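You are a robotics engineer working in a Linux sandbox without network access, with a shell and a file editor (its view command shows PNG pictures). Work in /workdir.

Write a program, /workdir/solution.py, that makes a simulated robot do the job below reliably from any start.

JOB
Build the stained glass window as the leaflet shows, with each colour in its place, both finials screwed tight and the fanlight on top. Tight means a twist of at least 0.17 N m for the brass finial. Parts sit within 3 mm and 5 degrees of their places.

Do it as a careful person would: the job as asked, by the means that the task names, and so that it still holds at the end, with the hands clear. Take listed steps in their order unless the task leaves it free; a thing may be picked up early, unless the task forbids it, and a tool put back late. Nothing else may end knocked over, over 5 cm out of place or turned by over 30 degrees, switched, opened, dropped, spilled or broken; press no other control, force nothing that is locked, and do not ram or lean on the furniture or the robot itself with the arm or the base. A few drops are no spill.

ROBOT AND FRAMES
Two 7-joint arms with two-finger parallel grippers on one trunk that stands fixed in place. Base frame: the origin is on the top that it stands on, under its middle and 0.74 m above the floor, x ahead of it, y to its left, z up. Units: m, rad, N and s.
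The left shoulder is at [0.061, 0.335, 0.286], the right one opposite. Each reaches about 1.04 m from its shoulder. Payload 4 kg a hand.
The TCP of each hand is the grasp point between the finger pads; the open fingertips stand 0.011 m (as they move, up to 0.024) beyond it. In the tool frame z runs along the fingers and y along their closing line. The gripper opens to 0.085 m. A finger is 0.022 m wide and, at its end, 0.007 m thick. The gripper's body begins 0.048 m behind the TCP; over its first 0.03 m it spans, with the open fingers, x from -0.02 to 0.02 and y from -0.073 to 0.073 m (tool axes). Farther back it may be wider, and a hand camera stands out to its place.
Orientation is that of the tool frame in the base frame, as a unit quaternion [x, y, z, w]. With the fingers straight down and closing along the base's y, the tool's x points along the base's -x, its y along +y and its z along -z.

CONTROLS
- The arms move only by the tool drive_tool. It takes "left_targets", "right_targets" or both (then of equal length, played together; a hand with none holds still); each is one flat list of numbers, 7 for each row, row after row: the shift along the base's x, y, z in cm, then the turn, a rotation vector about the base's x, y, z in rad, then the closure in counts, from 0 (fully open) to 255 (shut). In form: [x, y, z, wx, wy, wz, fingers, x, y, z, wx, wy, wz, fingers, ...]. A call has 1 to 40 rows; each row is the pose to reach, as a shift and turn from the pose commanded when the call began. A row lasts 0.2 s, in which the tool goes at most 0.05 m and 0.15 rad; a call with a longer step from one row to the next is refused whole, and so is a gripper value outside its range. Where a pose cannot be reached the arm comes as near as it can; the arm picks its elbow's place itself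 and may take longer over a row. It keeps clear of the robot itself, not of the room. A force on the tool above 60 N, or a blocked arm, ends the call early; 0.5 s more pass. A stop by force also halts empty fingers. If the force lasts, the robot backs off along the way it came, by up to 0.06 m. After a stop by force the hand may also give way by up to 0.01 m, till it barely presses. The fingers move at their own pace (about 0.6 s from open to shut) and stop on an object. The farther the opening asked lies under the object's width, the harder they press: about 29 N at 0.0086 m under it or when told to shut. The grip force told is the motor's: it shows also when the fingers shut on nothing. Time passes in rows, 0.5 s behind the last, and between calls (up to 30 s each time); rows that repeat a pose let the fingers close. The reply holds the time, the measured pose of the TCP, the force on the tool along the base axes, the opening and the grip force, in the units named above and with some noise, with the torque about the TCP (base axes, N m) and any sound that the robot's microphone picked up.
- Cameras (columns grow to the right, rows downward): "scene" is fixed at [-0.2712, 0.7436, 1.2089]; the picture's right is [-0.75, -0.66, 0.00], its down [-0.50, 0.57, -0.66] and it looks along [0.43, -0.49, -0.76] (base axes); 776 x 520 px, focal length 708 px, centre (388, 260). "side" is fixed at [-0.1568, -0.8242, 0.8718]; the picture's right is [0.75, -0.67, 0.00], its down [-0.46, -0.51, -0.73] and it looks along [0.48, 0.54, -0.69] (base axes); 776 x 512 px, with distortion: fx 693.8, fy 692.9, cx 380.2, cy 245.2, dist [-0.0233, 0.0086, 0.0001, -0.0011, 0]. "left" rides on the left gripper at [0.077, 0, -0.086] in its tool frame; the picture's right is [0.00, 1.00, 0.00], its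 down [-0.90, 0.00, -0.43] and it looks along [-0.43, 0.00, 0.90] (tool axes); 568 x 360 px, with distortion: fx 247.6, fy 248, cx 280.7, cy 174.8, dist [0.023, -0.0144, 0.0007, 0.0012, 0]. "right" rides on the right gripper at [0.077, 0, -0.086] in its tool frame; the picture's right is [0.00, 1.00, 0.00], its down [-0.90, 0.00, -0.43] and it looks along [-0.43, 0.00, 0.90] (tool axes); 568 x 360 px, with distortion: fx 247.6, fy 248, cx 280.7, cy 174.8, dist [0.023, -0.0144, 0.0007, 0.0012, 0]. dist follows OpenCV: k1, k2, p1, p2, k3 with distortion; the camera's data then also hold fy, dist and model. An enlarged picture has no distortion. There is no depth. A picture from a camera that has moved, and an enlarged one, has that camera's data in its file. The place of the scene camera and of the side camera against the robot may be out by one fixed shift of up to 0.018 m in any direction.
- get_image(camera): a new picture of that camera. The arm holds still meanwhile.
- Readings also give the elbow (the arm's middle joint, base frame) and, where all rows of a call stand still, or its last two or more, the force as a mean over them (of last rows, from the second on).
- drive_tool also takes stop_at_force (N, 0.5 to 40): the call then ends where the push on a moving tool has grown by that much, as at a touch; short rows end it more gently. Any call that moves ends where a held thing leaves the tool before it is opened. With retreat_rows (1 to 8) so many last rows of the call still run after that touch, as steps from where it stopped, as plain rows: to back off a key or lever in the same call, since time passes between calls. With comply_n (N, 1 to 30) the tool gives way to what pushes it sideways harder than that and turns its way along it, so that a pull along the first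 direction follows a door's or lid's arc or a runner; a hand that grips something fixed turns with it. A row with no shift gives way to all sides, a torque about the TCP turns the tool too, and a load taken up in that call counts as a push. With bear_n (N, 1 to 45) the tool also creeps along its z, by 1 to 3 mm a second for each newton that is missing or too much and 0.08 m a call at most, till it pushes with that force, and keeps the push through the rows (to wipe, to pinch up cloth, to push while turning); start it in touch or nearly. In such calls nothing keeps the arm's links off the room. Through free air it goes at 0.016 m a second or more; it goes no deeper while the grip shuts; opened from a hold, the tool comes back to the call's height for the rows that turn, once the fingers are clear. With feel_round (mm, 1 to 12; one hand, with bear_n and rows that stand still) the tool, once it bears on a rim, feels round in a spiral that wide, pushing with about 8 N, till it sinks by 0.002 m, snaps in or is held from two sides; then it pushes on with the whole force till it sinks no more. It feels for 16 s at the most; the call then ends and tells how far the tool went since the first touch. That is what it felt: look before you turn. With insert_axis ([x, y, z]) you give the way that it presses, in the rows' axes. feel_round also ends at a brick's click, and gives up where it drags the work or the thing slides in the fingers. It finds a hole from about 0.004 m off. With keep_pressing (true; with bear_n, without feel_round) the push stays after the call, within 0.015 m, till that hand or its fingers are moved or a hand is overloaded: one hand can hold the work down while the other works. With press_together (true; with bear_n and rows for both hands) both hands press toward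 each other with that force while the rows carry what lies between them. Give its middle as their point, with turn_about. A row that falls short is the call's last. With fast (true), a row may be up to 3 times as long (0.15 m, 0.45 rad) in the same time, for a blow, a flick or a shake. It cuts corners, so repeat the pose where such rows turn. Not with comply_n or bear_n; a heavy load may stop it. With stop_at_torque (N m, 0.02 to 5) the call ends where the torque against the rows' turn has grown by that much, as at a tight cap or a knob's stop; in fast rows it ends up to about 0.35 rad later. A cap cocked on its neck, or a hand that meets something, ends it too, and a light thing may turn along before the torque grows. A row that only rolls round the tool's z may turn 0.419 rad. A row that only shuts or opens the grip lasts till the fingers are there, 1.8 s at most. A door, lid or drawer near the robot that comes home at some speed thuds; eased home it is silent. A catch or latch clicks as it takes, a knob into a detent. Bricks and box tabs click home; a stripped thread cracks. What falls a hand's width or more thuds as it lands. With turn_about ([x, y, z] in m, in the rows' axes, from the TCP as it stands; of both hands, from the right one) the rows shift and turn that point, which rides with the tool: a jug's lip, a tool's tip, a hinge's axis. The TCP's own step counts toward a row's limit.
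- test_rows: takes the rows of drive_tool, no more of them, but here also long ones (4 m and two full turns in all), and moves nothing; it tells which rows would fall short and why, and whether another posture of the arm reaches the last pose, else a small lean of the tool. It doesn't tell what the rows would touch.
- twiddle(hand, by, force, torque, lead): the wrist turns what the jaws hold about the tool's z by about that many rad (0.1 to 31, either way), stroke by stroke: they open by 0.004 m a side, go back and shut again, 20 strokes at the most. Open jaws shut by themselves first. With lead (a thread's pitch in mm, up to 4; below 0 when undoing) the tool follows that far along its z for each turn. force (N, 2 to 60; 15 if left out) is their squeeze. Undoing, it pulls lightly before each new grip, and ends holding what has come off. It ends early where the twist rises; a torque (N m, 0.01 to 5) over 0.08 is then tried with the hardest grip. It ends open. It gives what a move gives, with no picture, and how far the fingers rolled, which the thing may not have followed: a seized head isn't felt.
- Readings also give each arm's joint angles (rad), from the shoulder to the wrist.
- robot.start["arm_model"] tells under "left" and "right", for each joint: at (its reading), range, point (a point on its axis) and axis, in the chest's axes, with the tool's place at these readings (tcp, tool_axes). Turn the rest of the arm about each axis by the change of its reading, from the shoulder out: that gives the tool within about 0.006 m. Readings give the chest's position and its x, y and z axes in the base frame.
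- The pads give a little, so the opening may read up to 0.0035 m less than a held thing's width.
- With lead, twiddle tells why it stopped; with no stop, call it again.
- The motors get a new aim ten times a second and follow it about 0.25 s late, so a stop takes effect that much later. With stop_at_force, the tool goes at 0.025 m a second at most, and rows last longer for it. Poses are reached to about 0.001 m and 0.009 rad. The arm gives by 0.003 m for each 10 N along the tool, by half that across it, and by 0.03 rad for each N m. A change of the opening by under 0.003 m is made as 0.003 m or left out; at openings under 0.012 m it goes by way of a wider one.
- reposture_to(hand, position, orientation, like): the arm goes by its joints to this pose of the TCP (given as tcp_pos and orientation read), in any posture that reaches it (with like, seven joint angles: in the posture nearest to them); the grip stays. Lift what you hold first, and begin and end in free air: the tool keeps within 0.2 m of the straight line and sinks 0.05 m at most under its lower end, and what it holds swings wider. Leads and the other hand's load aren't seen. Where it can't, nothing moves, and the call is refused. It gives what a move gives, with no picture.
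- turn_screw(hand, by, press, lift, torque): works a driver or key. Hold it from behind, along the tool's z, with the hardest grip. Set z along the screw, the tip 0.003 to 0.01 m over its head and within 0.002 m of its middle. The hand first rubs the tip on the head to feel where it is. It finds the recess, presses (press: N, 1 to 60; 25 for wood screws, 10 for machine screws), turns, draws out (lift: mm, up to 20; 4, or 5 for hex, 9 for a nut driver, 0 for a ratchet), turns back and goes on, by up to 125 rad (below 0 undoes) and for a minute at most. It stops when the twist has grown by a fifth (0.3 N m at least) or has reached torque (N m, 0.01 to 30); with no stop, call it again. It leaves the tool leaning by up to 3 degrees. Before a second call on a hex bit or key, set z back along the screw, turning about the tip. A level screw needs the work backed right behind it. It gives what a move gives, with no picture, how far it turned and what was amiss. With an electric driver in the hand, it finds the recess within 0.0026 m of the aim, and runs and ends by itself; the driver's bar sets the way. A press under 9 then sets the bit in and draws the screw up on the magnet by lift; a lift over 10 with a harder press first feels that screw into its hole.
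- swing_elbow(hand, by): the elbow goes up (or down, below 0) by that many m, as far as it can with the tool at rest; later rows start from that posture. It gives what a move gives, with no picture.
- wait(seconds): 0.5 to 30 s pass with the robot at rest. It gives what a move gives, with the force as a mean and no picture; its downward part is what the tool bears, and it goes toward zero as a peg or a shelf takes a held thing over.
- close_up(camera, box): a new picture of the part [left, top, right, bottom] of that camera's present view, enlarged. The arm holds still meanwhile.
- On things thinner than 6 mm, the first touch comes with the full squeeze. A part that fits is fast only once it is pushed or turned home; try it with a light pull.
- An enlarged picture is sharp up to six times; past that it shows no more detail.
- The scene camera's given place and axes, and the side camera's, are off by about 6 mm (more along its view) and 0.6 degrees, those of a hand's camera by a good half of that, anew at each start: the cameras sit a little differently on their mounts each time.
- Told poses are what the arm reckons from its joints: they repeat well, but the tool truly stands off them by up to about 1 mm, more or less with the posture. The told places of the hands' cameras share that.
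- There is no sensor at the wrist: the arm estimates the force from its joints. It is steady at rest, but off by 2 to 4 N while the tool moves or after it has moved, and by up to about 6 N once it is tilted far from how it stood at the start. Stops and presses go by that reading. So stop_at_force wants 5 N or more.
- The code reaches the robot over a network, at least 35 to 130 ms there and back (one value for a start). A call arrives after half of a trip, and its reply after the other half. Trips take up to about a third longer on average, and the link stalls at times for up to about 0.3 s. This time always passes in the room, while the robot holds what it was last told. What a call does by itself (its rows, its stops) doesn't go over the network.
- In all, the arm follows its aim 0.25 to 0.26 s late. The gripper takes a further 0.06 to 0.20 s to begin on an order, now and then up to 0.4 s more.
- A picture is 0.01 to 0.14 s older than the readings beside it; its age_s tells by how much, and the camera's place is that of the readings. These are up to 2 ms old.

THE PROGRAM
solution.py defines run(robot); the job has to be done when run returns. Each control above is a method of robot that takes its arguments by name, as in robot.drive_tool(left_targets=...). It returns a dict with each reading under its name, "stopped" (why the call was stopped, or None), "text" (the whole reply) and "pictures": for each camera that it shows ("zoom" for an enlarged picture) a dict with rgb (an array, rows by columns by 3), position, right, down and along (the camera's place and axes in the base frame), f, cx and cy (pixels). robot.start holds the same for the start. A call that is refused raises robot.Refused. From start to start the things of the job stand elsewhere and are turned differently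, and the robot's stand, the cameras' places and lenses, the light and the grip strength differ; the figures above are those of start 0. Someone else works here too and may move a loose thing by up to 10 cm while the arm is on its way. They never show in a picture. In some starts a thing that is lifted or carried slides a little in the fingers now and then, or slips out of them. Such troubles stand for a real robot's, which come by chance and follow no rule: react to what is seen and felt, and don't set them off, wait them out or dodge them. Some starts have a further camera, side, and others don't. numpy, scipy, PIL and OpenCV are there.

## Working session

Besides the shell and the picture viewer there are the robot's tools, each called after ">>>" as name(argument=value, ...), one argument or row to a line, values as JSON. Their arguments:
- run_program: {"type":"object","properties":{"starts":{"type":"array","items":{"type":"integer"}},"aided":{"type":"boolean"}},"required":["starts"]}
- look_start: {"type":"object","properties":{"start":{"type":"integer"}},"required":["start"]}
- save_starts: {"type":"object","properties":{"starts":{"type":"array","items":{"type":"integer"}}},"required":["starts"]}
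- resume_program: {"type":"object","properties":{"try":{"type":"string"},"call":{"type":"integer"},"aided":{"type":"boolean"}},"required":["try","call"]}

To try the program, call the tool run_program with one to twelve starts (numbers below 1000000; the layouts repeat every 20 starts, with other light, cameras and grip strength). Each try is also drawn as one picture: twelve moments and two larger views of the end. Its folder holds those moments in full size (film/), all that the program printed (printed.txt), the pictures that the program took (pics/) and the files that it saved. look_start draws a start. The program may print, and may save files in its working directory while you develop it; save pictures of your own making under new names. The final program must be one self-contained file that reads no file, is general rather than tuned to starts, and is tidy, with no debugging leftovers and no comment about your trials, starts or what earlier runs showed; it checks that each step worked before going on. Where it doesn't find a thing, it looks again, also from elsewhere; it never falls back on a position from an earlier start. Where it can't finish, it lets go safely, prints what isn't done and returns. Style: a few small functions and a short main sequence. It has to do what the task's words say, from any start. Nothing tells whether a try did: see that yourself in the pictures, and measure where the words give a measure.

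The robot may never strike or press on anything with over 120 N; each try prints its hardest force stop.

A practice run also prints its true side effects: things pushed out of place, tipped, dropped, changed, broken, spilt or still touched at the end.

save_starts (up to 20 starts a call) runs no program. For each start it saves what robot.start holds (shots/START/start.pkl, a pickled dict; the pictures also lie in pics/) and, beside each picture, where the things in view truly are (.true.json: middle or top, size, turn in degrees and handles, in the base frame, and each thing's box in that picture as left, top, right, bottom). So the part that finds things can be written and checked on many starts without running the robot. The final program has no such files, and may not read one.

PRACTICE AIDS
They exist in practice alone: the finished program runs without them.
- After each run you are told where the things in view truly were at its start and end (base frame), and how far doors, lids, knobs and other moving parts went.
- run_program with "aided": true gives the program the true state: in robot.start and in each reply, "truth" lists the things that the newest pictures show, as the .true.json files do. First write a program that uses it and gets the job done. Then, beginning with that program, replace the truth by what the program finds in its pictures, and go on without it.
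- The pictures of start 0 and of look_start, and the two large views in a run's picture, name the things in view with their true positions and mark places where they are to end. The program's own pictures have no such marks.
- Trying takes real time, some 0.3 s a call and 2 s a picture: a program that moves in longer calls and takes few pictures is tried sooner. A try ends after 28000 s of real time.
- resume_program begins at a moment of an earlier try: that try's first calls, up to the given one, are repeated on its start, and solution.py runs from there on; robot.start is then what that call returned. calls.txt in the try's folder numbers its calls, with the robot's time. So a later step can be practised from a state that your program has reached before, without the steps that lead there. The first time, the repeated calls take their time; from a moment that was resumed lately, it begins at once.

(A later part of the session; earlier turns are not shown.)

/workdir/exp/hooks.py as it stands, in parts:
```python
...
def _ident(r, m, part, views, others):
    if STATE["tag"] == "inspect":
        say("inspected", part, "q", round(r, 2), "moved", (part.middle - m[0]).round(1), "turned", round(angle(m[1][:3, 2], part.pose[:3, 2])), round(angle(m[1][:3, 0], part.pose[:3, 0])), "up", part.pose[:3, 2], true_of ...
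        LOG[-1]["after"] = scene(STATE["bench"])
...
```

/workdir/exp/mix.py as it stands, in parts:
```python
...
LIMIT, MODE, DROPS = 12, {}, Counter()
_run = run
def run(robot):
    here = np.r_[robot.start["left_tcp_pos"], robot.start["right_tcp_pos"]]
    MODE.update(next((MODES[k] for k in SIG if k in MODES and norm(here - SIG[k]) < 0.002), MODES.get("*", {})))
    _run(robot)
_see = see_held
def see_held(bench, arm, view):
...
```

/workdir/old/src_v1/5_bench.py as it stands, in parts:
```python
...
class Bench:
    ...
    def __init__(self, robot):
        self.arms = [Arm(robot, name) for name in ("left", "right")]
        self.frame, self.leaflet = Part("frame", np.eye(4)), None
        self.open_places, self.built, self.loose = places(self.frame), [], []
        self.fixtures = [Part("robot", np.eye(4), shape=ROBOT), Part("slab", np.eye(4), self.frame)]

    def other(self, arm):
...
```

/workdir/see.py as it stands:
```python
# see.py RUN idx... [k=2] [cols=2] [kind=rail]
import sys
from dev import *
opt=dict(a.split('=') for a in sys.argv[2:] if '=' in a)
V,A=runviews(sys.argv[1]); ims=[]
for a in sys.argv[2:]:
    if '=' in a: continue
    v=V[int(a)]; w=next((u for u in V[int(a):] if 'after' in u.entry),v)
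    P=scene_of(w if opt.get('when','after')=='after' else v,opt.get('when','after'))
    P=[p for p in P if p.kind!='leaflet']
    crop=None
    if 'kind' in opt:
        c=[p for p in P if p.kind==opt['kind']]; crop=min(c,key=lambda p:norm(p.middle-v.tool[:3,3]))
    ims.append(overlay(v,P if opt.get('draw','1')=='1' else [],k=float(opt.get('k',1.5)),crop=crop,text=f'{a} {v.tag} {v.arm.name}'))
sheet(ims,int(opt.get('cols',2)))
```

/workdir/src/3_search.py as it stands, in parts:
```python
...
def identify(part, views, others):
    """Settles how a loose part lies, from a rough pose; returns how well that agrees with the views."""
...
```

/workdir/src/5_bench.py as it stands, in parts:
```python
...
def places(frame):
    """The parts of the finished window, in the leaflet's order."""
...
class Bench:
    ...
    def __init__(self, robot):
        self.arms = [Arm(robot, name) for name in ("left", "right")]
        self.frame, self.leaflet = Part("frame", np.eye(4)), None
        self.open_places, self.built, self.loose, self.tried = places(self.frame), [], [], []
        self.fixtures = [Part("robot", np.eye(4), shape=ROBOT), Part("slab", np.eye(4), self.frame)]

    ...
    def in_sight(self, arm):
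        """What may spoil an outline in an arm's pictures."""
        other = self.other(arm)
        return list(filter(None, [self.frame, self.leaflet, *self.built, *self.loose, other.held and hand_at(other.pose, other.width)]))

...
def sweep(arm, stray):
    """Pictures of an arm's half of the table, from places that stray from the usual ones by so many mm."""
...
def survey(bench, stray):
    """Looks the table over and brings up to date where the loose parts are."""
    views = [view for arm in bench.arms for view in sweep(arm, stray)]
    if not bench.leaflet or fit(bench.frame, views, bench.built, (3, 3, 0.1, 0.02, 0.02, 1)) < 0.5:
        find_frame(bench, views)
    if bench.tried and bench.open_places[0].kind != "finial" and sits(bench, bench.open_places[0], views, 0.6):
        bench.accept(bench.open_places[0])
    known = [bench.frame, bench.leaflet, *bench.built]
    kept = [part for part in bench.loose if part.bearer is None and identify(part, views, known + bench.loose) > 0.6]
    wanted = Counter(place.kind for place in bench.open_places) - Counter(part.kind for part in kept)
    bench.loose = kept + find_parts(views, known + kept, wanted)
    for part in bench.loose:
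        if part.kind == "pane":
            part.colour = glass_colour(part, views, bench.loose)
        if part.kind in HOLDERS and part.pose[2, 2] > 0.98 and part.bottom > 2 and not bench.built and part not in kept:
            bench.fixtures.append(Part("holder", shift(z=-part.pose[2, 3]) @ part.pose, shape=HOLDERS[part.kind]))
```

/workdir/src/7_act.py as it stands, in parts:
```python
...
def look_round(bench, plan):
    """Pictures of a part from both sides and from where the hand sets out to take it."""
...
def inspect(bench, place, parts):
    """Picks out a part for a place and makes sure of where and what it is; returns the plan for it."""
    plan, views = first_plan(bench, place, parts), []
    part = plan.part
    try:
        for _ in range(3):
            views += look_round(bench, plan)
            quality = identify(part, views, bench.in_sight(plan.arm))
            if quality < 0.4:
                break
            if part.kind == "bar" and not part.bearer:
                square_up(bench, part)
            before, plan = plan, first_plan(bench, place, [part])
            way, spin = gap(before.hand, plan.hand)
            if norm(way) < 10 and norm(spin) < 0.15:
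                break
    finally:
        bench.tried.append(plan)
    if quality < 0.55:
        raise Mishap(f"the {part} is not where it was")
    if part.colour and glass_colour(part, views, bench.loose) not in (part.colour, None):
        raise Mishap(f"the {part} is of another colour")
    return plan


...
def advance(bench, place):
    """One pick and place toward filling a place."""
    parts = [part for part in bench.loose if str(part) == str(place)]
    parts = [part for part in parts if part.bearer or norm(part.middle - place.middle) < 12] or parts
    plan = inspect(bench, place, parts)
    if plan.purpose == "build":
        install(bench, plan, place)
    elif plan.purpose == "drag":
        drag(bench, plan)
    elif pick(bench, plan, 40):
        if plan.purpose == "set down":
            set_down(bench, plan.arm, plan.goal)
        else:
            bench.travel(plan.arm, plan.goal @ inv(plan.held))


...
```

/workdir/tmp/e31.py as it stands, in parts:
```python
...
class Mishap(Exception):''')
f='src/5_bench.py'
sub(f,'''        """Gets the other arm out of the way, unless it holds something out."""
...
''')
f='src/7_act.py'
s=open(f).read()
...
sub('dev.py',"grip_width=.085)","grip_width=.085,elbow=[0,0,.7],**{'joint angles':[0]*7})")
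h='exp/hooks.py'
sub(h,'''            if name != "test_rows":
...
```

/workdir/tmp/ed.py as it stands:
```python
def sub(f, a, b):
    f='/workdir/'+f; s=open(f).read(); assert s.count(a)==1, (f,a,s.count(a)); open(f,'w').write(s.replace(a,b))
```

View /workdir/tmp/a.png

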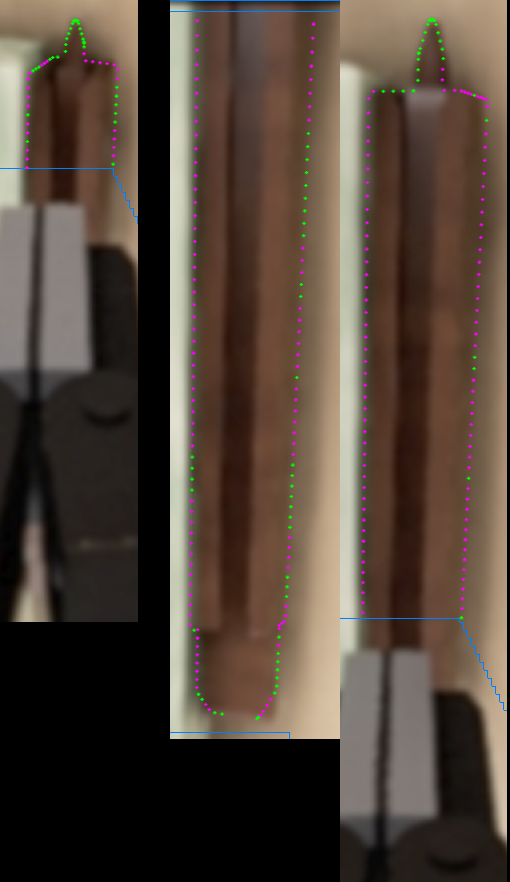

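```bash
cd /workdir && PYTHONPATH=tmp python3 - <<'EOF'
from ed import sub
sub('src/5_bench.py','''        self.open_places, self.built, self.loose, self.tried = places(self.frame), [], [], []
''','''        self.open_places, self.built, self.loose = places(self.frame), [], []
        self.tried, self.overview = [], []      # the plans tried for the next place; the last survey's views while they hold
''')
sub('src/5_bench.py','''    views = [view for arm in bench.arms for view in sweep(arm, stray)]
''','''    views = bench.overview = [view for arm in bench.arms for view in sweep(arm, stray)]
''')
sub('src/7_act.py','''            views += look_round(bench, plan)
            quality = identify(part, views, bench.in_sight(plan.arm))
''','''            views += look_round(bench, plan)
            rough, quality = part.local, identify(part, views, bench.in_sight(plan.arm))
            if quality < 0.55 and bench.tried and bench.overview:      # close up, shade can blur an outline
                part.local = rough
                quality = identify(part, views + bench.overview, bench.in_sight(plan.arm)) + 0.1
''')
sub('src/7_act.py','''    plan = inspect(bench, place, parts)
''','''    plan, bench.overview = inspect(bench, place, parts), []
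''')
sub('exp/mix.py','''    _run(robot)
''','''    globals()["LIMIT"] = MODE.get("limit", LIMIT)
    _run(robot)
''')
sub('exp/hooks.py','views[0].index, views[-1].index)','views[0].index, views[-1].index, len(views))')
EOF
./mk 'dict({"*": dict(built=2, limit=3, skip=["pane","rail","finial","fanlight"])})'
```

```text
(no output)
```

>>> resume_program(
  try="031_start68",
  call=284,
)

```text
start 68: the program ran to its end; ended at 1299 s after 559 calls; force stops 0; side effects: none; picture: runs/034_start68/film.png
truly, at the start (base frame, m): orosi window frame middle [0.391, 0.026, 0.103], turned -91.0 degrees; grooved bar middle [0.39, 0.37, 0.102], turned -90.0 degrees; grooved bar middle [0.39, 0.31, 0.102], turned -90.0 degrees; grooved bar middle [0.39, 0.25, 0.102], turned -90.0 degrees; red pane middle [0.405, -0.42, 0.033], turned -90.0 degrees; blue pane middle [0.405, -0.5, 0.033], turned -90.0 degrees; blue pane middle [0.48, -0.5, 0.033], turned -90.0 degrees; red pane middle [0.48, -0.34, 0.033], turned -90.0 degrees; yellow pane middle [0.33, -0.34, 0.033], turned -90.0 degrees; green pane middle [0.255, -0.42, 0.033], turned -90.0 degrees; green pane middle [0.33, -0.42, 0.033], turned -90.0 degrees; yellow pane middle [0.48, -0.42, 0.033], turned -90.0 degrees; blue pane middle [0.405, -0.34, 0.033], turned -90.0 degrees; red pane middle [0.255, -0.34, 0.033], turned -90.0 degrees; red pane middle [0.33, -0.5, 0.033], turned -90.0 degrees; blue pane middle [0.254, -0.5, 0.033], turned -90.0 degrees
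truly, at the end (base frame, m): orosi window frame middle [0.392, 0.026, 0.103], turned -91.0 degrees; grooved bar middle [0.392, 0.026, 0.1], turned -91.0 degrees; grooved bar middle [0.393, 0.087, 0.1], turned 89.0 degrees; grooved bar middle [0.391, -0.035, 0.1], turned -91.0 degrees; red pane middle [0.405, -0.42, 0.033], turned -90.0 degrees; blue pane middle [0.405, -0.5, 0.033], turned -90.0 degrees; blue pane middle [0.48, -0.5, 0.033], turned -90.0 degrees; red pane middle [0.48, -0.34, 0.033], turned -90.0 degrees; yellow pane middle [0.33, -0.34, 0.033], turned -90.0 degrees; green pane middle [0.255, -0.42, 0.033], turned -90.0 degrees; green pane middle [0.33, -0.42, 0.033], turned -90.0 degrees; yellow pane middle [0.48, -0.42, 0.033], turned -90.0 degrees; blue pane middle [0.405, -0.34, 0.033], turned -90.0 degrees; red pane middle [0.255, -0.34, 0.033], turned -90.0 degrees; red pane middle [0.33, -0.5, 0.033], turned -90.0 degrees; blue pane middle [0.254, -0.5, 0.033], turned -90.0 degrees
```

```bash
cd /workdir; W=200 ./pr 034 'posture\|swing' | head -60
```

```text
--- /workdir/runs/034_start68
#75 t=585 calibrated left 0.77 [ 2.14 -0.12 -5.75  0.01 -0.38  0.06] [392.13  25.55  -0.32  -0.01  -0.02  -0.71]
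#88 t=616 calibrated right 0.8 [ 2.35  3.86 -7.76 -0.34 -0.14 -0.32] [391.57  26.24  -0.26  -0.02   0.    -0.54]
#88 t=616 survey: frame [391.57  26.24  -0.54] leaflet [ 528.43 -402.95    0.65] 17 loose of 17 pic 27
#88 t=616      bar [331. -54.  10.] up [-0.01 -1.   -0.  ] 0.72 
#88 t=616      rail [381. 427.  30.] up [-0.01 -0.22  0.97] 0.72 
#88 t=616      fanlight [495. 309.  51.] up [0. 0. 1.] 0.86 
#88 t=616      finial [291. 275.  26.] up [ 0.05 -0.03  1.  ] 0.95 
#88 t=616      finial [261. 355.  16.] up [-0.19  0.88 -0.43] 0.73 
#88 t=616      yellow pane [ 479. -420.   32.] up [0. 0. 1.] 0.55 
#88 t=616 ==== place bar [60.5  6. ]
#108 t=681 inspected bar q 0.52 moved [-1.5  0.3  2.7] turned 1 63 up [-0.   -1.   -0.02]  pics 28 30 3
#108 t=681    squared by -0.0
the bar is not where it was
#173 t=792 sits in survey bar False 0.02
#173 t=792 survey: frame [391.84  25.57  -0.74] leaflet [ 528.43 -402.95    0.65] 17 loose of 17 pic 48
#173 t=792      bar [331. -54.  10.] up [-0.01 -1.    0.01] 0.76 
#173 t=792      rail [381. 428.  28.] up [-0.   -0.24  0.97] 0.79 
#173 t=792      fanlight [495. 309.  51.] up [0. 0. 1.] 0.89 
#173 t=792      finial [291. 275.  25.] up [-0.   -0.03  1.  ] 0.95 
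#173 t=792      finial [261. 356.  19.] up [-0.22  0.95 -0.24] 0.75 
#173 t=792 ==== place bar [60.5  6. ]
#193 t=858 inspected bar q 0.39 moved [-1.1  1.2  1.4] turned 1 118 up [-0. -1. -0.]  pics 49 51 3
#193 t=858 inspected bar q 0.69 moved [ 0.   0.1 -0.4] turned 1 1 up [-0.01 -1.   -0.  ]  pics 49 48 21
#193 t=858    squared by -0.0
#196 t=887 drag right bar [331. -54.  10.] -> [279. -36.  10.]
#203 t=913     drive_tool stopped in row 3 (right hand): the force on the tool changed by as muc []
#207 t=928 ==== place bar [60.5  6. ]
#222 t=942 inspected bar q 0.8 moved [ 2.5  2.7 -0.2] turned 2 6 up [ 0.02 -1.    0.01]  pics 52 54 3
#222 t=942    squared by -0.0
#223 t=942 pick right bar [281. -33.  10.] hand over approach [ 0.   -0.01 -1.  ] cam [-0.02  1.   -0.01] goal [542. -84.  92.]
#228 t=948     drive_tool stopped in row 1 (right hand): the force on the tool changed by as muc []
#231 t=951 picked w=18.0 off plan [-0.    0.56 -0.55]
#232 t=951     unreachable: right hand would fall short: row 31, 32, 33, 34 (row 31: joint 7 at its end (1 is at the shoulder); short by 0
#233 t=951     unreachable: right hand would fall short: row 32, 33, 34, 35, 36 (row 32: joint 7 at its end (1 is at the shoulder); short 
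#234 t=951     unreachable: right hand would fall short: row 33, 34, 35, 36, 37 (row 33: joint 7 at its end (1 is at the shoulder); short 
#235 t=951     unreachable: right hand would fall short: row 34, 35, 36, 37, 38, 39 (row 34: joint 7 at its end (1 is at the shoulder); sh
#236 t=951     unreachable: right hand would fall short: row 34, 35, 36, 37, 38, 39, 40 (row 34: joint 6 at its end (1 is at the shoulder)
#237 t=951     unreachable: right hand would fall short: row 15, 16, 24, 25, 26, 27, 28, 29 (row 15: joint 6 at its end (1 is at the shoul
#238 t=951     unreachable: right hand would fall short: row 13, 14, 15, 16, 17, 18, 19, 25, 26, 27, 28, 29, 30 (row 13: joint 6 at its en
#239 t=951     unreachable: right hand would fall short: row 11, 12, 13, 14, 15, 16, 17, 18, 19, 20, 21, 25 (row 11: joint 6 at its end (1
#240 t=951     unreachable: right hand would fall short: row 32, 33, 34 (row 32: joint 7 at its end (1 is at the shoulder); short by 0.0 m
#241 t=951     unreachable: right hand would fall short: row 32, 33, 34, 35 (row 32: joint 7 at its end (1 is at the shoulder); short by 0
#242 t=951     unreachable: right hand would fall short: row 33, 34, 35, 36, 37 (row 33: joint 7 at its end (1 is at the shoulder); short 
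#243 t=951     unreachable: right hand would fall short: row 34, 35, 36, 37, 38 (row 34: joint 7 at its end (1 is at the shoulder); short 
#244 t=951     unreachable: right hand would fall short: row 35, 36, 37, 38, 39, 40 (row 35: joint 7 at its end (1 is at the shoulder); sh
#245 t=951     unreachable: right hand would fall short: row 24, 25, 26, 27, 28 (row 24: joint 6 at its end (1 is at the shoulder); short 
#246 t=951     unreachable: right hand would fall short: row 24, 25, 26, 27, 28, 29 (row 24: joint 6 at its end (1 is at the shoulder); sh
#247 t=951     unreachable: right hand would fall short: row 25, 26, 27, 28, 29, 30 (row 25: joint 6 at its end (1 is at the shoulder); sh
#248 t=951     unreachable: right hand would fall short: row 25, 26, 27, 28, 29, 30, 31 (row 25: joint 6 at its end (1 is at the shoulder)
#249 t=951     unreachable: right hand would fall short: row 31, 32, 33, 34 (row 31: joint 7 at its end (1 is at the shoulder); short by 0
#250 t=951     unreachable: right hand would fall short: row 32, 33, 34, 35, 36 (row 32: joint 7 at its end (1 is at the shoulder); short 
#251 t=951     unreachable: right hand would fall short: row 33, 34, 35, 36, 37 (row 33: joint 7 at its end (1 is at the shoulder); short 
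#252 t=951     unreachable: right hand would fall short: row 34, 35, 36, 37, 38, 39 (row 34: joint 7 at its end (1 is at the shoulder); sh
#253 t=951     unreachable: right hand would fall short: row 34, 35, 36, 37, 38, 39, 40 (row 34: joint 6 at its end (1 is at the shoulder)
#254 t=951     unreachable: right hand would fall short: row 15, 16, 24, 25, 26, 27, 28, 29 (row 15: joint 6 at its end (1 is at the shoul
#255 t=951     unreachable: right hand would fall short: row 13, 14, 15, 16, 17, 18, 19, 25, 26, 27, 28, 29, 30 (row 13: joint 6 at its en
#256 t=951     unreachable: right hand would fall short: row 11, 12, 13, 14, 15, 16, 17, 18, 19, 20, 21, 25 (row 11: joint 6 at its end (1
#257 t=951     unreachable: right hand would fall short: row 32, 33, 34 (row 32: joint 7 at its end (1 is at the shoulder); short by 0.0 m
#258 t=951     unreachable: right hand would fall short: row 32, 33, 34, 35 (row 32: joint 7 at its end (1 is at the shoulder); short by 0
```

```bash
cd /workdir && cp -r src old/src_v8 && ./mk 'dict({"*": dict(limit=9)})'
```

```text
(no output)
```

>>> run_program(
  starts=[72,73,74,75,76,77],
)

```text
start 72: the program ran to its end; ended at 1538 s after 1048 calls; force stops 0; side effects: none; picture: runs/035_start72/film.png
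truly, at the start (base frame, m): orosi window frame middle [0.38, 0.02, 0.103], turned -90.0 degrees; grooved bar middle [0.39, 0.37, 0.102], turned -90.0 degrees; grooved bar middle [0.39, 0.31, 0.102], turned -90.0 degrees; grooved bar middle [0.39, 0.25, 0.102], turned -90.0 degrees; red pane middle [0.405, -0.42, 0.033], turned -90.0 degrees; blue pane middle [0.405, -0.5, 0.033], turned -90.0 degrees; blue pane middle [0.48, -0.5, 0.033], turned -90.0 degrees; red pane middle [0.48, -0.34, 0.033], turned -90.0 degrees; yellow pane middle [0.33, -0.34, 0.033], turned -90.0 degrees; green pane middle [0.255, -0.42, 0.033], turned -90.0 degrees; green pane middle [0.33, -0.42, 0.033], turned -90.0 degrees; yellow pane middle [0.48, -0.42, 0.033], turned -90.0 degrees; blue pane middle [0.405, -0.34, 0.033], turned -90.0 degrees; red pane middle [0.255, -0.34, 0.033], turned -90.0 degrees; red pane middle [0.33, -0.5, 0.033], turned -90.0 degrees; blue pane middle [0.254, -0.5, 0.033], turned -90.0 degrees
truly, at the end (base frame, m): orosi window frame middle [0.38, 0.02, 0.103], turned -90.0 degrees; grooved bar middle [0.38, 0.02, 0.099], turned -90.0 degrees; grooved bar middle [0.38, 0.081, 0.099], turned -90.0 degrees; grooved bar middle [0.38, -0.041, 0.099], turned -90.0 degrees; red pane middle [0.38, -0.011, 0.155], turned -90.0 degrees; blue pane middle [0.38, 0.05, 0.055], turned -90.0 degrees; blue pane middle [0.38, -0.072, 0.155], turned -90.0 degrees; red pane middle [0.38, 0.112, 0.055], turned -90.0 degrees; yellow pane middle [0.38, -0.072, 0.105], turned -91.0 degrees; green pane middle [0.38, 0.05, 0.105], turned -90.0 degrees; green pane middle [0.38, -0.011, 0.105], turned -90.0 degrees; yellow pane middle [0.381, 0.111, 0.105], turned -90.0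 degrees; blue pane middle [0.381, 0.111, 0.155], turned -90.0 degrees; red pane middle [0.379, 0.05, 0.155], turned -90.0 degrees; red pane middle [0.379, -0.072, 0.055], turned -90.0 degrees; blue pane middle [0.38, -0.011, 0.055], turned -90.0 degrees

start 73: the program ran to its end; ended at 1850 s after 1349 calls; force stops 0; side effects: none; picture: runs/035_start73/film.png
truly, at the start (base frame, m): orosi window frame middle [0.33, 0.02, 0.103], turned -90.0 degrees; grooved bar middle [0.34, 0.37, 0.102], turned -90.0 degrees; grooved bar middle [0.34, 0.31, 0.102], turned -90.0 degrees; grooved bar middle [0.34, 0.25, 0.102], turned -90.0 degrees; red pane middle [0.355, -0.42, 0.033], turned -90.0 degrees; blue pane middle [0.355, -0.5, 0.033], turned -90.0 degrees; blue pane middle [0.43, -0.5, 0.033], turned -90.0 degrees; red pane middle [0.43, -0.34, 0.033], turned -90.0 degrees; yellow pane middle [0.28, -0.34, 0.033], turned -90.0 degrees; green pane middle [0.205, -0.42, 0.033], turned -90.0 degrees; green pane middle [0.28, -0.42, 0.033], turned -90.0 degrees; yellow pane middle [0.43, -0.42, 0.033], turned -90.0 degrees; blue pane middle [0.355, -0.34, 0.033], turned -90.0 degrees; red pane middle [0.205, -0.34, 0.033], turned -90.0 degrees; red pane middle [0.28, -0.5, 0.033], turned -90.0 degrees; blue pane middle [0.204, -0.5, 0.033], turned -90.0 degrees
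truly, at the end (base frame, m): orosi window frame middle [0.33, 0.02, 0.103], turned -90.0 degrees; grooved bar middle [0.33, 0.081, 0.099], turned 90.0 degrees; grooved bar middle [0.33, 0.02, 0.099], turned -90.0 degrees; grooved bar middle [0.33, -0.041, 0.099], turned -90.0 degrees; red pane middle [0.33, -0.011, 0.155], turned -91.0 degrees; blue pane middle [0.33, -0.072, 0.155], turned -90.0 degrees; blue pane middle [0.33, 0.05, 0.055], turned -90.0 degrees; red pane middle [0.331, 0.112, 0.055], turned -90.0 degrees; yellow pane middle [0.331, 0.112, 0.105], turned -90.0 degrees; green pane middle [0.33, 0.05, 0.105], turned -90.0 degrees; green pane middle [0.33, -0.011, 0.105], turned -90.0 degrees; yellow pane middle [0.329, -0.072, 0.105], turned -90.0 degrees; blue pane middle [0.33, -0.011, 0.055], turned -90.0 degrees; red pane middle [0.33, 0.05, 0.155], turned -90.0 degrees; red pane middle [0.33, -0.072, 0.055], turned -90.0 degrees; blue pane middle [0.33, 0.111, 0.155], turned -90.0 degrees

start 74: the program ran to its end; ended at 1977 s after 1299 calls; force stops 0; side effects: none; picture: runs/035_start74/film.png
truly, at the start (base frame, m): orosi window frame middle [0.38, 0.02, 0.103], turned -90.0 degrees; grooved bar middle [0.39, 0.37, 0.102], turned -90.0 degrees; grooved bar middle [0.39, 0.31, 0.102], turned -90.0 degrees; grooved bar middle [0.39, 0.25, 0.102], turned -90.0 degrees; red pane middle [0.405, -0.42, 0.033], turned -90.0 degrees; blue pane middle [0.405, -0.5, 0.033], turned -90.0 degrees; blue pane middle [0.48, -0.5, 0.033], turned -90.0 degrees; red pane middle [0.48, -0.34, 0.033], turned -90.0 degrees; yellow pane middle [0.33, -0.34, 0.033], turned -90.0 degrees; green pane middle [0.255, -0.42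, 0.033], turned -90.0 degrees; green pane middle [0.33, -0.42, 0.033], turned -90.0 degrees; yellow pane middle [0.48, -0.42, 0.033], turned -90.0 degrees; blue pane middle [0.405, -0.34, 0.033], turned -90.0 degrees; red pane middle [0.255, -0.34, 0.033], turned -90.0 degrees; red pane middle [0.33, -0.5, 0.033], turned -90.0 degrees; blue pane middle [0.254, -0.5, 0.033], turned -90.0 degrees
truly, at the end (base frame, m): orosi window frame middle [0.38, 0.02, 0.103], turned -90.0 degrees; grooved bar middle [0.38, 0.02, 0.099], turned -90.0 degrees; grooved bar middle [0.38, 0.081, 0.099], turned 90.0 degrees; grooved bar middle [0.38, -0.041, 0.099], turned -90.0 degrees; red pane middle [0.379, -0.011, 0.155], turned -90.0 degrees; blue pane middle [0.379, 0.111, 0.155], turned -90.0 degrees; blue pane middle [0.38, 0.05, 0.055], turned -90.0 degrees; red pane middle [0.38, -0.072, 0.055], turned -90.0 degrees; yellow pane middle [0.38, 0.112, 0.105], turned -90.0 degrees; green pane middle [0.38, 0.05, 0.105], turned -90.0 degrees; green pane middle [0.38, -0.011, 0.105], turned -90.0 degrees; yellow pane middle [0.38, -0.072, 0.105], turned -90.0 degrees; blue pane middle [0.38, -0.072, 0.155], turned -90.0 degrees; red pane middle [0.379, 0.05, 0.155], turned -90.0 degrees; red pane middle [0.38, 0.111, 0.055], turned -90.0 degrees; blue pane middle [0.38, -0.011, 0.055], turned -90.0 degrees

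start 75: the program ran to its end; ended at 1504 s after 939 calls; force stops 0; side effects: none; picture: runs/035_start75/film.png
truly, at the start (base frame, m): orosi window frame middle [0.38, 0.02, 0.103], turned -90.0 degrees; grooved bar middle [0.39, 0.37, 0.102], turned -90.0 degrees; grooved bar middle [0.39, 0.31, 0.102], turned -90.0 degrees; grooved bar middle [0.39, 0.25, 0.102], turned -90.0 degrees; red pane middle [0.405, -0.42, 0.033], turned -90.0 degrees; blue pane middle [0.405, -0.5, 0.033], turned -90.0 degrees; blue pane middle [0.48, -0.5, 0.033], turned -90.0 degrees; red pane middle [0.48, -0.34, 0.033], turned -90.0 degrees; yellow pane middle [0.33, -0.34, 0.033], turned -90.0 degrees; green pane middle [0.255, -0.42, 0.033], turned -90.0 degrees; green pane middle [0.33, -0.42, 0.033], turned -90.0 degrees; yellow pane middle [0.48, -0.42, 0.033], turned -90.0 degrees; blue pane middle [0.405, -0.34, 0.033], turned -90.0 degrees; red pane middle [0.255, -0.34, 0.033], turned -90.0 degrees; red pane middle [0.33, -0.5, 0.033], turned -90.0 degrees; blue pane middle [0.254, -0.5, 0.033], turned -90.0 degrees
truly, at the end (base frame, m): orosi window frame middle [0.38, 0.02, 0.103], turned -90.0 degrees; grooved bar middle [0.38, 0.02, 0.099], turned -90.0 degrees; grooved bar middle [0.38, 0.081, 0.099], turned -90.0 degrees; grooved bar middle [0.38, -0.041, 0.099], turned -90.0 degrees; red pane middle [0.38, -0.011, 0.155], turned -90.0 degrees; blue pane middle [0.38, -0.072, 0.155], turned -91.0 degrees; blue pane middle [0.38, 0.05, 0.055], turned -90.0 degrees; red pane middle [0.38, 0.112, 0.055], turned -90.0 degrees; yellow pane middle [0.38, -0.072, 0.105], turned -90.0 degrees; green pane middle [0.38, 0.05, 0.105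], turned -90.0 degrees; green pane middle [0.38, -0.011, 0.105], turned -90.0 degrees; yellow pane middle [0.38, 0.111, 0.105], turned -90.0 degrees; blue pane middle [0.38, 0.111, 0.155], turned -90.0 degrees; red pane middle [0.38, 0.05, 0.155], turned -90.0 degrees; red pane middle [0.38, -0.072, 0.055], turned -90.0 degrees; blue pane middle [0.38, -0.011, 0.055], turned -90.0 degrees

start 76: the program ran to its end; ended at 4726 s after 2940 calls; force stops 0; side effects: none; picture: runs/035_start76/film.png
truly, at the start (base frame, m): orosi window frame middle [0.38, 0.02, 0.103], turned -90.0 degrees; grooved bar middle [0.39, 0.37, 0.102], turned -90.0 degrees; grooved bar middle [0.39, 0.31, 0.102], turned -90.0 degrees; grooved bar middle [0.39, 0.25, 0.102], turned -90.0 degrees; red pane middle [0.405, -0.417, 0.033], turned -89.0 degrees; blue pane middle [0.407, -0.497, 0.033], turned -89.0 degrees; blue pane middle [0.482, -0.496, 0.033], turned -89.0 degrees; red pane middle [0.478, -0.336, 0.033], turned -89.0 degrees; yellow pane middle [0.328, -0.339, 0.033], turned -89.0 degrees; green pane middle [0.255, -0.421, 0.033], turned -89.0 degrees; green pane middle [0.33, -0.419, 0.033], turned -89.0 degrees; yellow pane middle [0.48, -0.416, 0.033], turned -89.0 degrees; blue pane middle [0.403, -0.337, 0.033], turned -89.0 degrees; red pane middle [0.253, -0.341, 0.033], turned -89.0 degrees; red pane middle [0.332, -0.499, 0.033], turned -89.0 degrees; blue pane middle [0.257, -0.501, 0.033], turned -89.0 degrees
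truly, at the end (base frame, m): orosi window frame middle [0.38, 0.02, 0.103], turned -90.0 degrees; grooved bar middle [0.38, 0.02, 0.099], turned -90.0 degrees; grooved bar middle [0.38, 0.081, 0.099], turned -90.0 degrees; grooved bar middle [0.38, -0.041, 0.099], turned -90.0 degrees; red pane middle [0.38, -0.011, 0.155], turned -90.0 degrees; blue pane middle [0.38, -0.071, 0.155], turned -90.0 degrees; blue pane middle [0.38, -0.011, 0.055], turned -90.0 degrees; red pane middle [0.38, -0.071, 0.055], turned -90.0 degrees; yellow pane middle [0.38, -0.071, 0.105], turned -90.0 degrees; green pane middle [0.38, 0.05, 0.105], turned -90.0 degrees; green pane middle [0.38, -0.011, 0.105], turned -90.0 degrees; yellow pane middle [0.38, 0.111, 0.105], turned -90.0 degrees; blue pane middle [0.38, 0.05, 0.055], turned -90.0 degrees; red pane middle [0.38, 0.05, 0.155], turned -90.0 degrees; red pane middle [0.38, 0.112, 0.055], turned -90.0 degrees; blue pane middle [0.381, 0.111, 0.155], turned -90.0 degrees

start 77: the program ran to its end; ended at 1541 s after 998 calls; force stops 0; side effects: none; picture: runs/035_start77/film.png
truly, at the start (base frame, m): orosi window frame middle [0.38, 0.02, 0.103], turned -90.0 degrees; grooved bar middle [0.39, 0.37, 0.102], turned -90.0 degrees; grooved bar middle [0.39, 0.31, 0.102], turned -90.0 degrees; grooved bar middle [0.39, 0.25, 0.102], turned -90.0 degrees; red pane middle [0.405, -0.42, 0.033], turned -90.0 degrees; blue pane middle [0.405, -0.5, 0.033], turned -90.0 degrees; blue pane middle [0.48, -0.5, 0.033], turned -90.0 degrees; red pane middle [0.48, -0.34, 0.033], turned -90.0 degrees; yellow pane middle [0.33, -0.34, 0.033], turned -90.0 degrees; green pane middle [0.255, -0.42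, 0.033], turned -90.0 degrees; green pane middle [0.33, -0.42, 0.033], turned -90.0 degrees; yellow pane middle [0.48, -0.42, 0.033], turned -90.0 degrees; blue pane middle [0.405, -0.34, 0.033], turned -90.0 degrees; red pane middle [0.255, -0.34, 0.033], turned -90.0 degrees; red pane middle [0.33, -0.5, 0.033], turned -90.0 degrees; blue pane middle [0.254, -0.5, 0.033], turned -90.0 degrees
truly, at the end (base frame, m): orosi window frame middle [0.38, 0.02, 0.103], turned -90.0 degrees; grooved bar middle [0.38, 0.02, 0.099], turned -90.0 degrees; grooved bar middle [0.38, 0.081, 0.099], turned -90.0 degrees; grooved bar middle [0.38, -0.041, 0.099], turned -90.0 degrees; red pane middle [0.38, -0.011, 0.155], turned -90.0 degrees; blue pane middle [0.38, -0.072, 0.155], turned -90.0 degrees; blue pane middle [0.38, 0.05, 0.055], turned -90.0 degrees; red pane middle [0.38, -0.072, 0.055], turned -90.0 degrees; yellow pane middle [0.38, -0.072, 0.105], turned -90.0 degrees; green pane middle [0.38, 0.05, 0.105], turned -90.0 degrees; green pane middle [0.38, -0.011, 0.105], turned -90.0 degrees; yellow pane middle [0.38, 0.111, 0.105], turned -90.0 degrees; blue pane middle [0.381, 0.111, 0.155], turned -90.0 degrees; red pane middle [0.38, 0.05, 0.155], turned -90.0 degrees; red pane middle [0.38, 0.112, 0.055], turned -90.0 degrees; blue pane middle [0.38, -0.011, 0.055], turned -90.0 degrees
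```

```bash
cd /workdir; ./sm 035 2; grep -h "squared" runs/035*/printed.txt | awk '{printf "%s ", $NF}'
```

```text
035_start72 t=1528 snd-0.39 ba snd0.17 ba s11 snd9.8 ba pa pa pa pa pa pa pa pa pa1 pa pa pa snd0.34 ra5 ! snd-0.21 fi fi:set down snd0.02 fi snd-0.91 fa BUILT real 2429 MB 268 cpu 153
      #759 t=867 picked w=24.8 off plan [ 0. 0.21 -0.51]
      #763 t=872 drive_tool stopped in row 4 (left hand): the held thing left the tool; the comman ['heard: thud']
   !! the finial slipped out of the fingers
035_start73 t=1840 snd0.61 ba snd0.93 ba s10 snd8.02 baX s7 snd-1.85 baX snd-1.79 baX ! ba:hand over snd-0.71 ba pa pa pa pa pa pa pa pa pa pa pa pa snd1.31 ra fi:set down snd-0.22 fi fi:set down snd0.17 fi1 snd-1.13 fa BUILT real 2822 MB 268 cpu 183
      #280 t=356 sounded [-0. -0. -1.79]
      #314 t=389 NOT IN [-0.78 0.4 54.5 ]
   !! the bar does not go in
035_start74 t=1967 s11 snd8.93 ba1 ! s16 snd-4.52 ba ba:hand over ! ba:hand over snd0.45 ba pa s6 pa s6 pa s7 pa ! s6 pa pa pa pa pa pa pa pa snd1.05 ra1 snd0.57 fi fi:set down snd0.38 fi snd-1.05 fa BUILT real 3088 MB 256 cpu 333
      #157 t=232 picked w=18.0 off plan [-0. -0.58 0.17]
      #161 t=237 drive_tool stopped in row 4 (left hand): the held thing left the tool; the comman []
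   !! the bar slipped out of the fingers
      #357 t=579 picked w=18.0 off plan [ 0. 0.01 -0.49]
      #360 t=582 drive_tool stopped in row 6 (left hand): the held thing left the tool; the comman ['heard: thud, thud']
   !! the bar slipped out of the fingers
      #704 t=977 inspected yellow pane q 0.95 moved [0.7 1. 1.1] turned 1 2 up [-0.01 -0. 1. ] pics 123 125 3
      #705 t=977 pick right yellow pane [ 330. -340. 32.] build approach [ 0. 0. -1.] cam [-0.01 -1. -0. ] goal [379. -70. 80.]
   !! the yellow pane slipped out of the fingers
035_start75 t=1494 snd0.01 ba snd-0.57 ba snd0.07 ba1 pa pa pa pa pa pa pa pa pa pa pa pa snd0.32 ra snd-0.89 fi fi:set down fi:set down snd-0.48 fi3 snd-1.57 fa BUILT real 2366 MB 258 cpu 147
035_start76 t=4713 snd0.45 ba s6 snd5.5 ba snd1.48 ba1 pa pa pa pa pa pa pa pa pa pa pa pa s5 snd-2.55 ra4 s6 snd-0.39 fi ! fi:set down fi:set down ! fi:set down ! fi:set down ! ! fi:set down ! ! ! fi:set down ! ! ! real 11542 MB 271 cpu 6130
      #769 t=1082 screwed True
      #775 t=1087 NOT FILLED q 0.37
   !! the finial does not sit in its place
      #934 t=1327 swing_elbow ['left hand out of reach, approached as far as the arm can: row 1']
      #935 t=1329 drive_tool stopped in row 4 (left hand): the held thing left the tool; the comman []
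   !! the finial slipped out of the fingers
      #1059 t=1648 drive_tool ['right hand out of reach, approached as far as the arm can: row 6 (row 6: joint 6 at its end (1 is at the shoulder); short by 0.004 m and 0.0 rad)']
      #1062 t=1654 pick right finial [442. -32. 23.] set down approach [-0.41 0.21 -0.89] cam [ 0.88 0.33 -0.33] goal [509. -40. 0.]
   !! the fingers missed the finial
      #1312 t=2098 drive_tool ['right hand out of reach, approached as far as the arm can: row 8 (row 8: joint 6 at its end (1 is at the shoulder); short by 0.026 m and 0.0 rad)']
      #1314 t=2103 pick right finial [442. -0. 23.] set down approach [-0.48 -0.04 -0.88] cam [ 0.87 0.07 -0.48] goal [509. -40. 1.]
   !! fingers blocked
      #1380 t=2310 inspected finial q 0.54 moved [ 0.2 -0.1 0.4] turned 2 1 up [-0.36 -0.1 0.93] pics 201 206 6
      #1381 t=2344 drive_tool ['right hand out of reach, approached as far as the arm can: row 9 (row 9: joint 6 at its end (1 is at the shoulder); short by 0.033 m and 0.0 rad)']
   !! the finial is not where it was
      #1620 t=2743 drive_tool ['left hand out of reach, approached as far as the arm can: row 4 (row 4: joint 6 at its end (1 is at the shoulder); short by 0.023 m and 0.017 rad)']
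      #1624 t=2748 pick left finial [443. 1. 23.] set down approach [-0.67 -0.06 -0.74] cam [ 0.74 0.06 -0.67] goal [509. -10. 1.]
   !! fingers blocked
      #1785 t=3094 inspected finial q 0.54 moved [-0.2 -0. 0.1] turned 1 5 up [-0.14 0.03 0.99] pics 234 242 9
      #1786 t=3126 drive_tool ['right hand out of reach, approached as far as the arm can: row 6 (row 6: joint 6 at its end (1 is at the shoulder); short by 0.032 m and 0.0 rad)']
   !! the finial is not where it was
      #2751 t=4374 inspected finial q 0.59 moved [-1.6 1. -1.5] turned 2 10 up [ 0.17 -0.07 0.98] pics 297 305 9
      #2752 t=4374 pick left finial [444. 3. 21.] build approach [-0.17 0. -0.99] cam [ 0.99 -0.01 -0.17] goal [379. 145. 195.]
   !! the fingers missed the finial
      #2915 t=4641 inspected finial q 0.6 moved [1.3 1. 1.8] turned 34 153 up [-0.74 0.68 -0.05] pics 324 329 6
      #2924 t=4672 drag left finial [441. 2. 18.] -> [486. 34. 18.]
   !! Not done: finial, fanlight
035_start77 t=1531 snd0.62 ba snd2.51 ba3 snd0.86 ba pa s5 pa pa pa pa pa pa pa pa pa pa pa ! snd0.71 ra snd-0.13 fi fi:set down snd0.19 fi snd-0.49 fa2 BUILT real 2469 MB 265 cpu 202
      #695 t=818 pick left rail [340. 375. 19.] build approach [-0. -0. -1.] cam [-0.04 -1. 0. ] goal [380. 20. 180.]
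      #701 t=826 drive_tool stopped in row 2 (left hand): the held thing left the tool; the comman []
   !! the rail slipped out of the fingers
3.4 -0.8 1.7 1.1 -0.1 3.6 -0.0 0.0 1.4 0.9 0.1 -0.0 0.0 0.0 0.0 -0.0 1.7 -0.1 0.8 0.1 0.5 -1.1 -0.3 1.2 -0.1 
```

```bash
cd /workdir && W=190 ./pr 035_start76 'posture\|swing\|unreachable\|force on the tool\|out of reach\|fanlight \[' | awk -F'[# ]' '$2>=755 || !/^#/' | head -130
```

```text
--- /workdir/runs/035_start76
#755 t=877 picked w=24.8 off plan [ 0.    0.33 -1.29]
#760 t=882    frame q 0.78 moved [-0.5   0.45  0.03 -0.1 ] pic 117
#760 t=882    held q 0.21 moved [ 0.09  0.88 -5.52  1.59 -0.02  0.  ] 
#763 t=888    sounded [-0.   -0.   -0.39]
#765 t=890    in [ 0.33 -0.43  5.22]
#766 t=951     twiddle  ['fingers rolled: 15.359', '[0.3801, -0.104, 0.2329]']
#767 t=1023     twiddle  ['fingers rolled: 15.708', '[0.3799, -0.1046, 0.2293]']
#768 t=1070     twiddle the twist at the wrist rose to the torque asked for ['fingers rolled: 6.336', '[0.3799, -0.1046, 0.2282]']
#769 t=1082     twiddle the twist at the wrist rose to the torque asked for ['fingers rolled: 0.017', '[0.3798, -0.105, 0.2281]']
#769 t=1082    screwed True
#775 t=1087    frame q 0.87 moved [-0.15  0.24  0.02 -0.1 ] pic 118
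#775 t=1087    NOT FILLED q 0.37 
the finial does not sit in its place
#839 t=1159 survey: frame [379.13  20.38  -0.  ] leaflet [ 527.94 -407.06    1.7 ] 3 loose of 3 pic 136
#839 t=1159      finial [ 380. -105.  214.] up [ 0.1  -0.02  0.99] 0.87 
#839 t=1159      finial [270. 354.  20.] up [-0.91 -0.39 -0.14] 0.92 
#839 t=1159 ==== place finial [-125.  194.]
#857 t=1191 inspected finial q 0.99 moved [ 0.3 -0.1 -0.3] turned 2 3 up [ 0.07 -0.04  1.  ]  pics 137 139 3
#858 t=1191 pick right finial [ 380. -105.  213.] build approach [-0.01  0.05 -1.  ] cam [ 0.18 -0.98 -0.06] goal [ 379. -105.  194.]
#863 t=1198 picked w=24.8 off plan [ 0.    0.67 -0.1 ]
#864 t=1210     twiddle the twist at the wrist rose to the torque asked for ['fingers rolled: 0.035', '[0.3807, -0.1067, 0.2226]']
#865 t=1242     twiddle the twist at the wrist rose to the torque asked for ['fingers rolled: 0.559', '[0.3812, -0.1068, 0.2228]']
#865 t=1242    screwed True
#871 t=1246    frame q 0.93 moved [ 1.89  0.64  0.05 -0.11] pic 140
#871 t=1246    filled q 0.66 
#871 t=1246 ==== place finial [125. 194.]
#886 t=1268 inspected finial q 1.08 moved [ 1.5 -0.1  0.8] turned 5 2 up [-0.91 -0.42 -0.06]  pics 141 143 3
#887 t=1268 pick left finial [272. 354.  21.] set down approach [-0.25 -0.11 -0.96] cam [ 0.89  0.37 -0.27] goal [511.  81.  13.]
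#895 t=1279 picked w=24.8 off plan [-0.    0.69 -0.07]
#895 t=1279 set down finial [511.13  80.77  12.53 -90.     0.     0.  ]
#906 t=1296 ==== place finial [125. 194.]
#921 t=1310 inspected finial q 0.93 moved [4.3 1.5 0.2] turned 5 1 up [-0.03  1.    0.08]  pics 144 146 3
#922 t=1310 pick left finial [517. 101.  13.] set down approach [ 0.05 -0.64 -0.77] cam [ 0.06 -0.77  0.64] goal [511.  -9.   0.]
#930 t=1320 picked w=25.2 off plan [0.   1.93 0.39]
#930 t=1320 set down finial [510.96  -9.23   0.45   0.     0.   180.  ]
#935 t=1329     drive_tool stopped in row 4 (left hand): the held thing left the tool; the comman []
the finial slipped out of the fingers
#999 t=1403 survey: frame [378.92  19.81  -0.13] leaflet [ 527.94 -407.06    1.7 ] 2 loose of 2 pic 164
#999 t=1403      finial [441. -29.  22.] up [-0.34 -0.08  0.94] 0.73 
#999 t=1403 ==== place finial [125. 194.]
#1019 t=1447 inspected finial q 0.59 moved [ 2.1 -2.2  2.4] turned 11 32 up [-0.24 -0.26  0.94]  pics 165 167 3
#1035 t=1528 inspected finial q 0.56 moved [-2.3 -1.1 -2. ] turned 8 0 up [-0.33 -0.35  0.88]  pics 165 170 6
#1058 t=1615 inspected finial q 0.56 moved [1.3 0.  1.3] turned 1 1 up [-0.33 -0.36  0.87]  pics 165 173 9
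#1062 t=1654 pick right finial [442. -32.  23.] set down approach [-0.41  0.21 -0.89] cam [ 0.88  0.33 -0.33] goal [509. -40.   0.]
the fingers missed the finial
#1136 t=1771 survey: frame [378.79  20.15  -0.06] leaflet [ 527.94 -407.06    1.7 ] 2 loose of 2 pic 191
#1136 t=1771      finial [440.   3.  22.] up [-0.29  0.32  0.9 ] 0.68 
#1136 t=1771 ==== place finial [125. 194.]
#1203 t=1861 inspected finial q 0.76 moved [ 1.  -3.3  0.6] turned 25 63 up [-0.1  -0.07  0.99]  pics 192 194 3
#1219 t=1941 inspected finial q 0.64 moved [ 0.  -0.2 -0.2] turned 6 30 up [-0.11  0.03  0.99]  pics 192 197 6
#1311 t=2064 inspected finial q 0.59 moved [ 0.1 -0.2  0.4] turned 1 5 up [-0.11  0.02  0.99]  pics 192 200 9
#1314 t=2103 pick right finial [442.  -0.  23.] set down approach [-0.48 -0.04 -0.88] cam [ 0.87  0.07 -0.48] goal [509. -40.   1.]
fingers blocked
#1323 t=2148 ==== place finial [125. 194.]
#1343 t=2228 inspected finial q 0.59 moved [-1.  -0.1 -0.2] turned 18 80 up [-0.39 -0.09  0.92]  pics 201 203 3
#1380 t=2310 inspected finial q 0.54 moved [ 0.2 -0.1  0.4] turned 2 1 up [-0.36 -0.1   0.93]  pics 201 206 6
the finial is not where it was
#1446 t=2438 survey: frame [379.1   20.21   0.05] leaflet [ 527.94 -407.06    1.7 ] 2 loose of 2 pic 224
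#1446 t=2438      finial [440.   1.  22.] up [-0.35 -0.03  0.94] 0.64 
#1446 t=2438 ==== place finial [125. 194.]
#1579 t=2573 inspected finial q 0.66 moved [ 1.4  4.4 -0.6] turned 76 76 up [-0.33  0.93  0.17]  pics 225 227 3
#1603 t=2632 inspected finial q 0.61 moved [ 0.4 -3.4 -0.4] turned 81 145 up [-0.1  -0.04  0.99]  pics 225 230 6
#1619 t=2710 inspected finial q 0.59 moved [ 1.3 -1.1  2.2] turned 4 20 up [-0.05  0.01  1.  ]  pics 225 233 9
#1624 t=2748 pick left finial [443.   1.  23.] set down approach [-0.67 -0.06 -0.74] cam [ 0.74  0.06 -0.67] goal [509. -10.   1.]
fingers blocked
#1633 t=2794 ==== place finial [125. 194.]
#1653 t=2874 inspected finial q 0.52 moved [-1.6 -0.  -0.6] turned 12 35 up [-0.16  0.19  0.97]  pics 234 236 3
#1695 t=2970 inspected finial q 0.59 moved [0.6 0.5 0.2] turned 10 36 up [-0.15  0.02  0.99]  pics 234 239 6
#1785 t=3094 inspected finial q 0.54 moved [-0.2 -0.   0.1] turned 1 5 up [-0.14  0.03  0.99]  pics 234 242 9
the finial is not where it was
#1854 t=3226 survey: frame [379.06  20.18   0.02] leaflet [ 527.94 -407.06    1.7 ] 2 loose of 2 pic 260
#1854 t=3226      finial [441.   2.  22.] up [-0.32  0.1   0.94] 0.75 
#1854 t=3226 ==== place finial [125. 194.]
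#1982 t=3352 inspected finial q 0.67 moved [ 3.8 -0.6 -8.3] turned 112 9 up [ 0.87 -0.49 -0.05]  pics 261 263 3
#2004 t=3422 inspected finial q 0.57 moved [-2.1  0.5 -1.4] turned 5 5 up [ 0.82 -0.57 -0.05]  pics 261 266 6
#2013 t=3454 drag left finial [442.   2.  12.] -> [487.  34.  12.]
#2025 t=3499 ==== place finial [125. 194.]
#2149 t=3570 inspected finial q 0.15 moved [0. 0. 0.] turned 0 0 up [ 0.82 -0.57 -0.05]  pics 267 269 3
the finial is not where it was
#2213 t=3644 survey: frame [378.57  19.99  -0.18] leaflet [ 527.94 -407.06    1.7 ] 2 loose of 2 pic 287
#2213 t=3644      finial [440.   4.  22.] up [-0.36  0.31  0.88] 0.7 
#2213 t=3644 ==== place finial [125. 194.]
#2254 t=3734 inspected finial q 0.68 moved [ 1.4 -2.7  2.6] turned 28 97 up [-0.17 -0.14  0.98]  pics 288 290 3
#2457 t=3917 inspected finial q 0.65 moved [-0.   0.2 -1.9] turned 9 10 up [-0.27 -0.02  0.96]  pics 288 293 6
#2566 t=4056 inspected finial q 0.59 moved [-0.1 -0.1  0.9] turned 2 5 up [-0.26 -0.05  0.96]  pics 288 296 9
#2658 t=4095 pick right finial [442.   1.  23.] set down approach [-0.5  -0.   -0.87] cam [ 0.87  0.01 -0.5 ] goal [508. -40.   1.]
fingers blocked
#2667 t=4192 ==== place finial [125. 194.]
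#2717 t=4296 inspected finial q 0.59 moved [ 4.1  1.2 -0.6] turned 25 91 up [ 0.18 -0.07  0.98]  pics 297 299 3
#2740 t=4342 inspected finial q 0.57 moved [-0.2 -0.  -0.2] turned 2 10 up [ 0.17 -0.1   0.98]  pics 297 302 6
#2751 t=4374 inspected finial q 0.59 moved [-1.6  1.  -1.5] turned 2 10 up [ 0.17 -0.07  0.98]  pics 297 305 9
#2752 t=4374 pick left finial [444.   3.  21.] build approach [-0.17  0.   -0.99] cam [ 0.99 -0.01 -0.17] goal [379. 145. 195.]
the fingers missed the finial
#2821 t=4453 survey: frame [378.83  20.28   0.03] leaflet [ 527.94 -407.06    1.7 ] 2 loose of 2 pic 323
#2821 t=4453      finial [440.   4.  21.] up [-0.26  0.14  0.95] 0.69 
#2821 t=4453 ==== place finial [125. 194.]
#2893 t=4557 inspected finial q 0.62 moved [-1.1 -2.6 -5.2] turned 58 39 up [-0.33  0.88  0.33]  pics 324 326 3
#2915 t=4641 inspected finial q 0.6 moved [1.3 1.  1.8] turned 34 153 up [-0.74  0.68 -0.05]  pics 324 329 6
#2924 t=4672 drag left finial [441.   2.  18.] -> [486.  34.  18.]
Not done: finial, fanlight
real 11542
peak MB 271 cpu 6130
```

```bash
cd /workdir && ./py see.py 035_start76 165 166 167 192 193 194 225 226 227 k=5 cols=5 kind=finial
```

```text
(no output)
```

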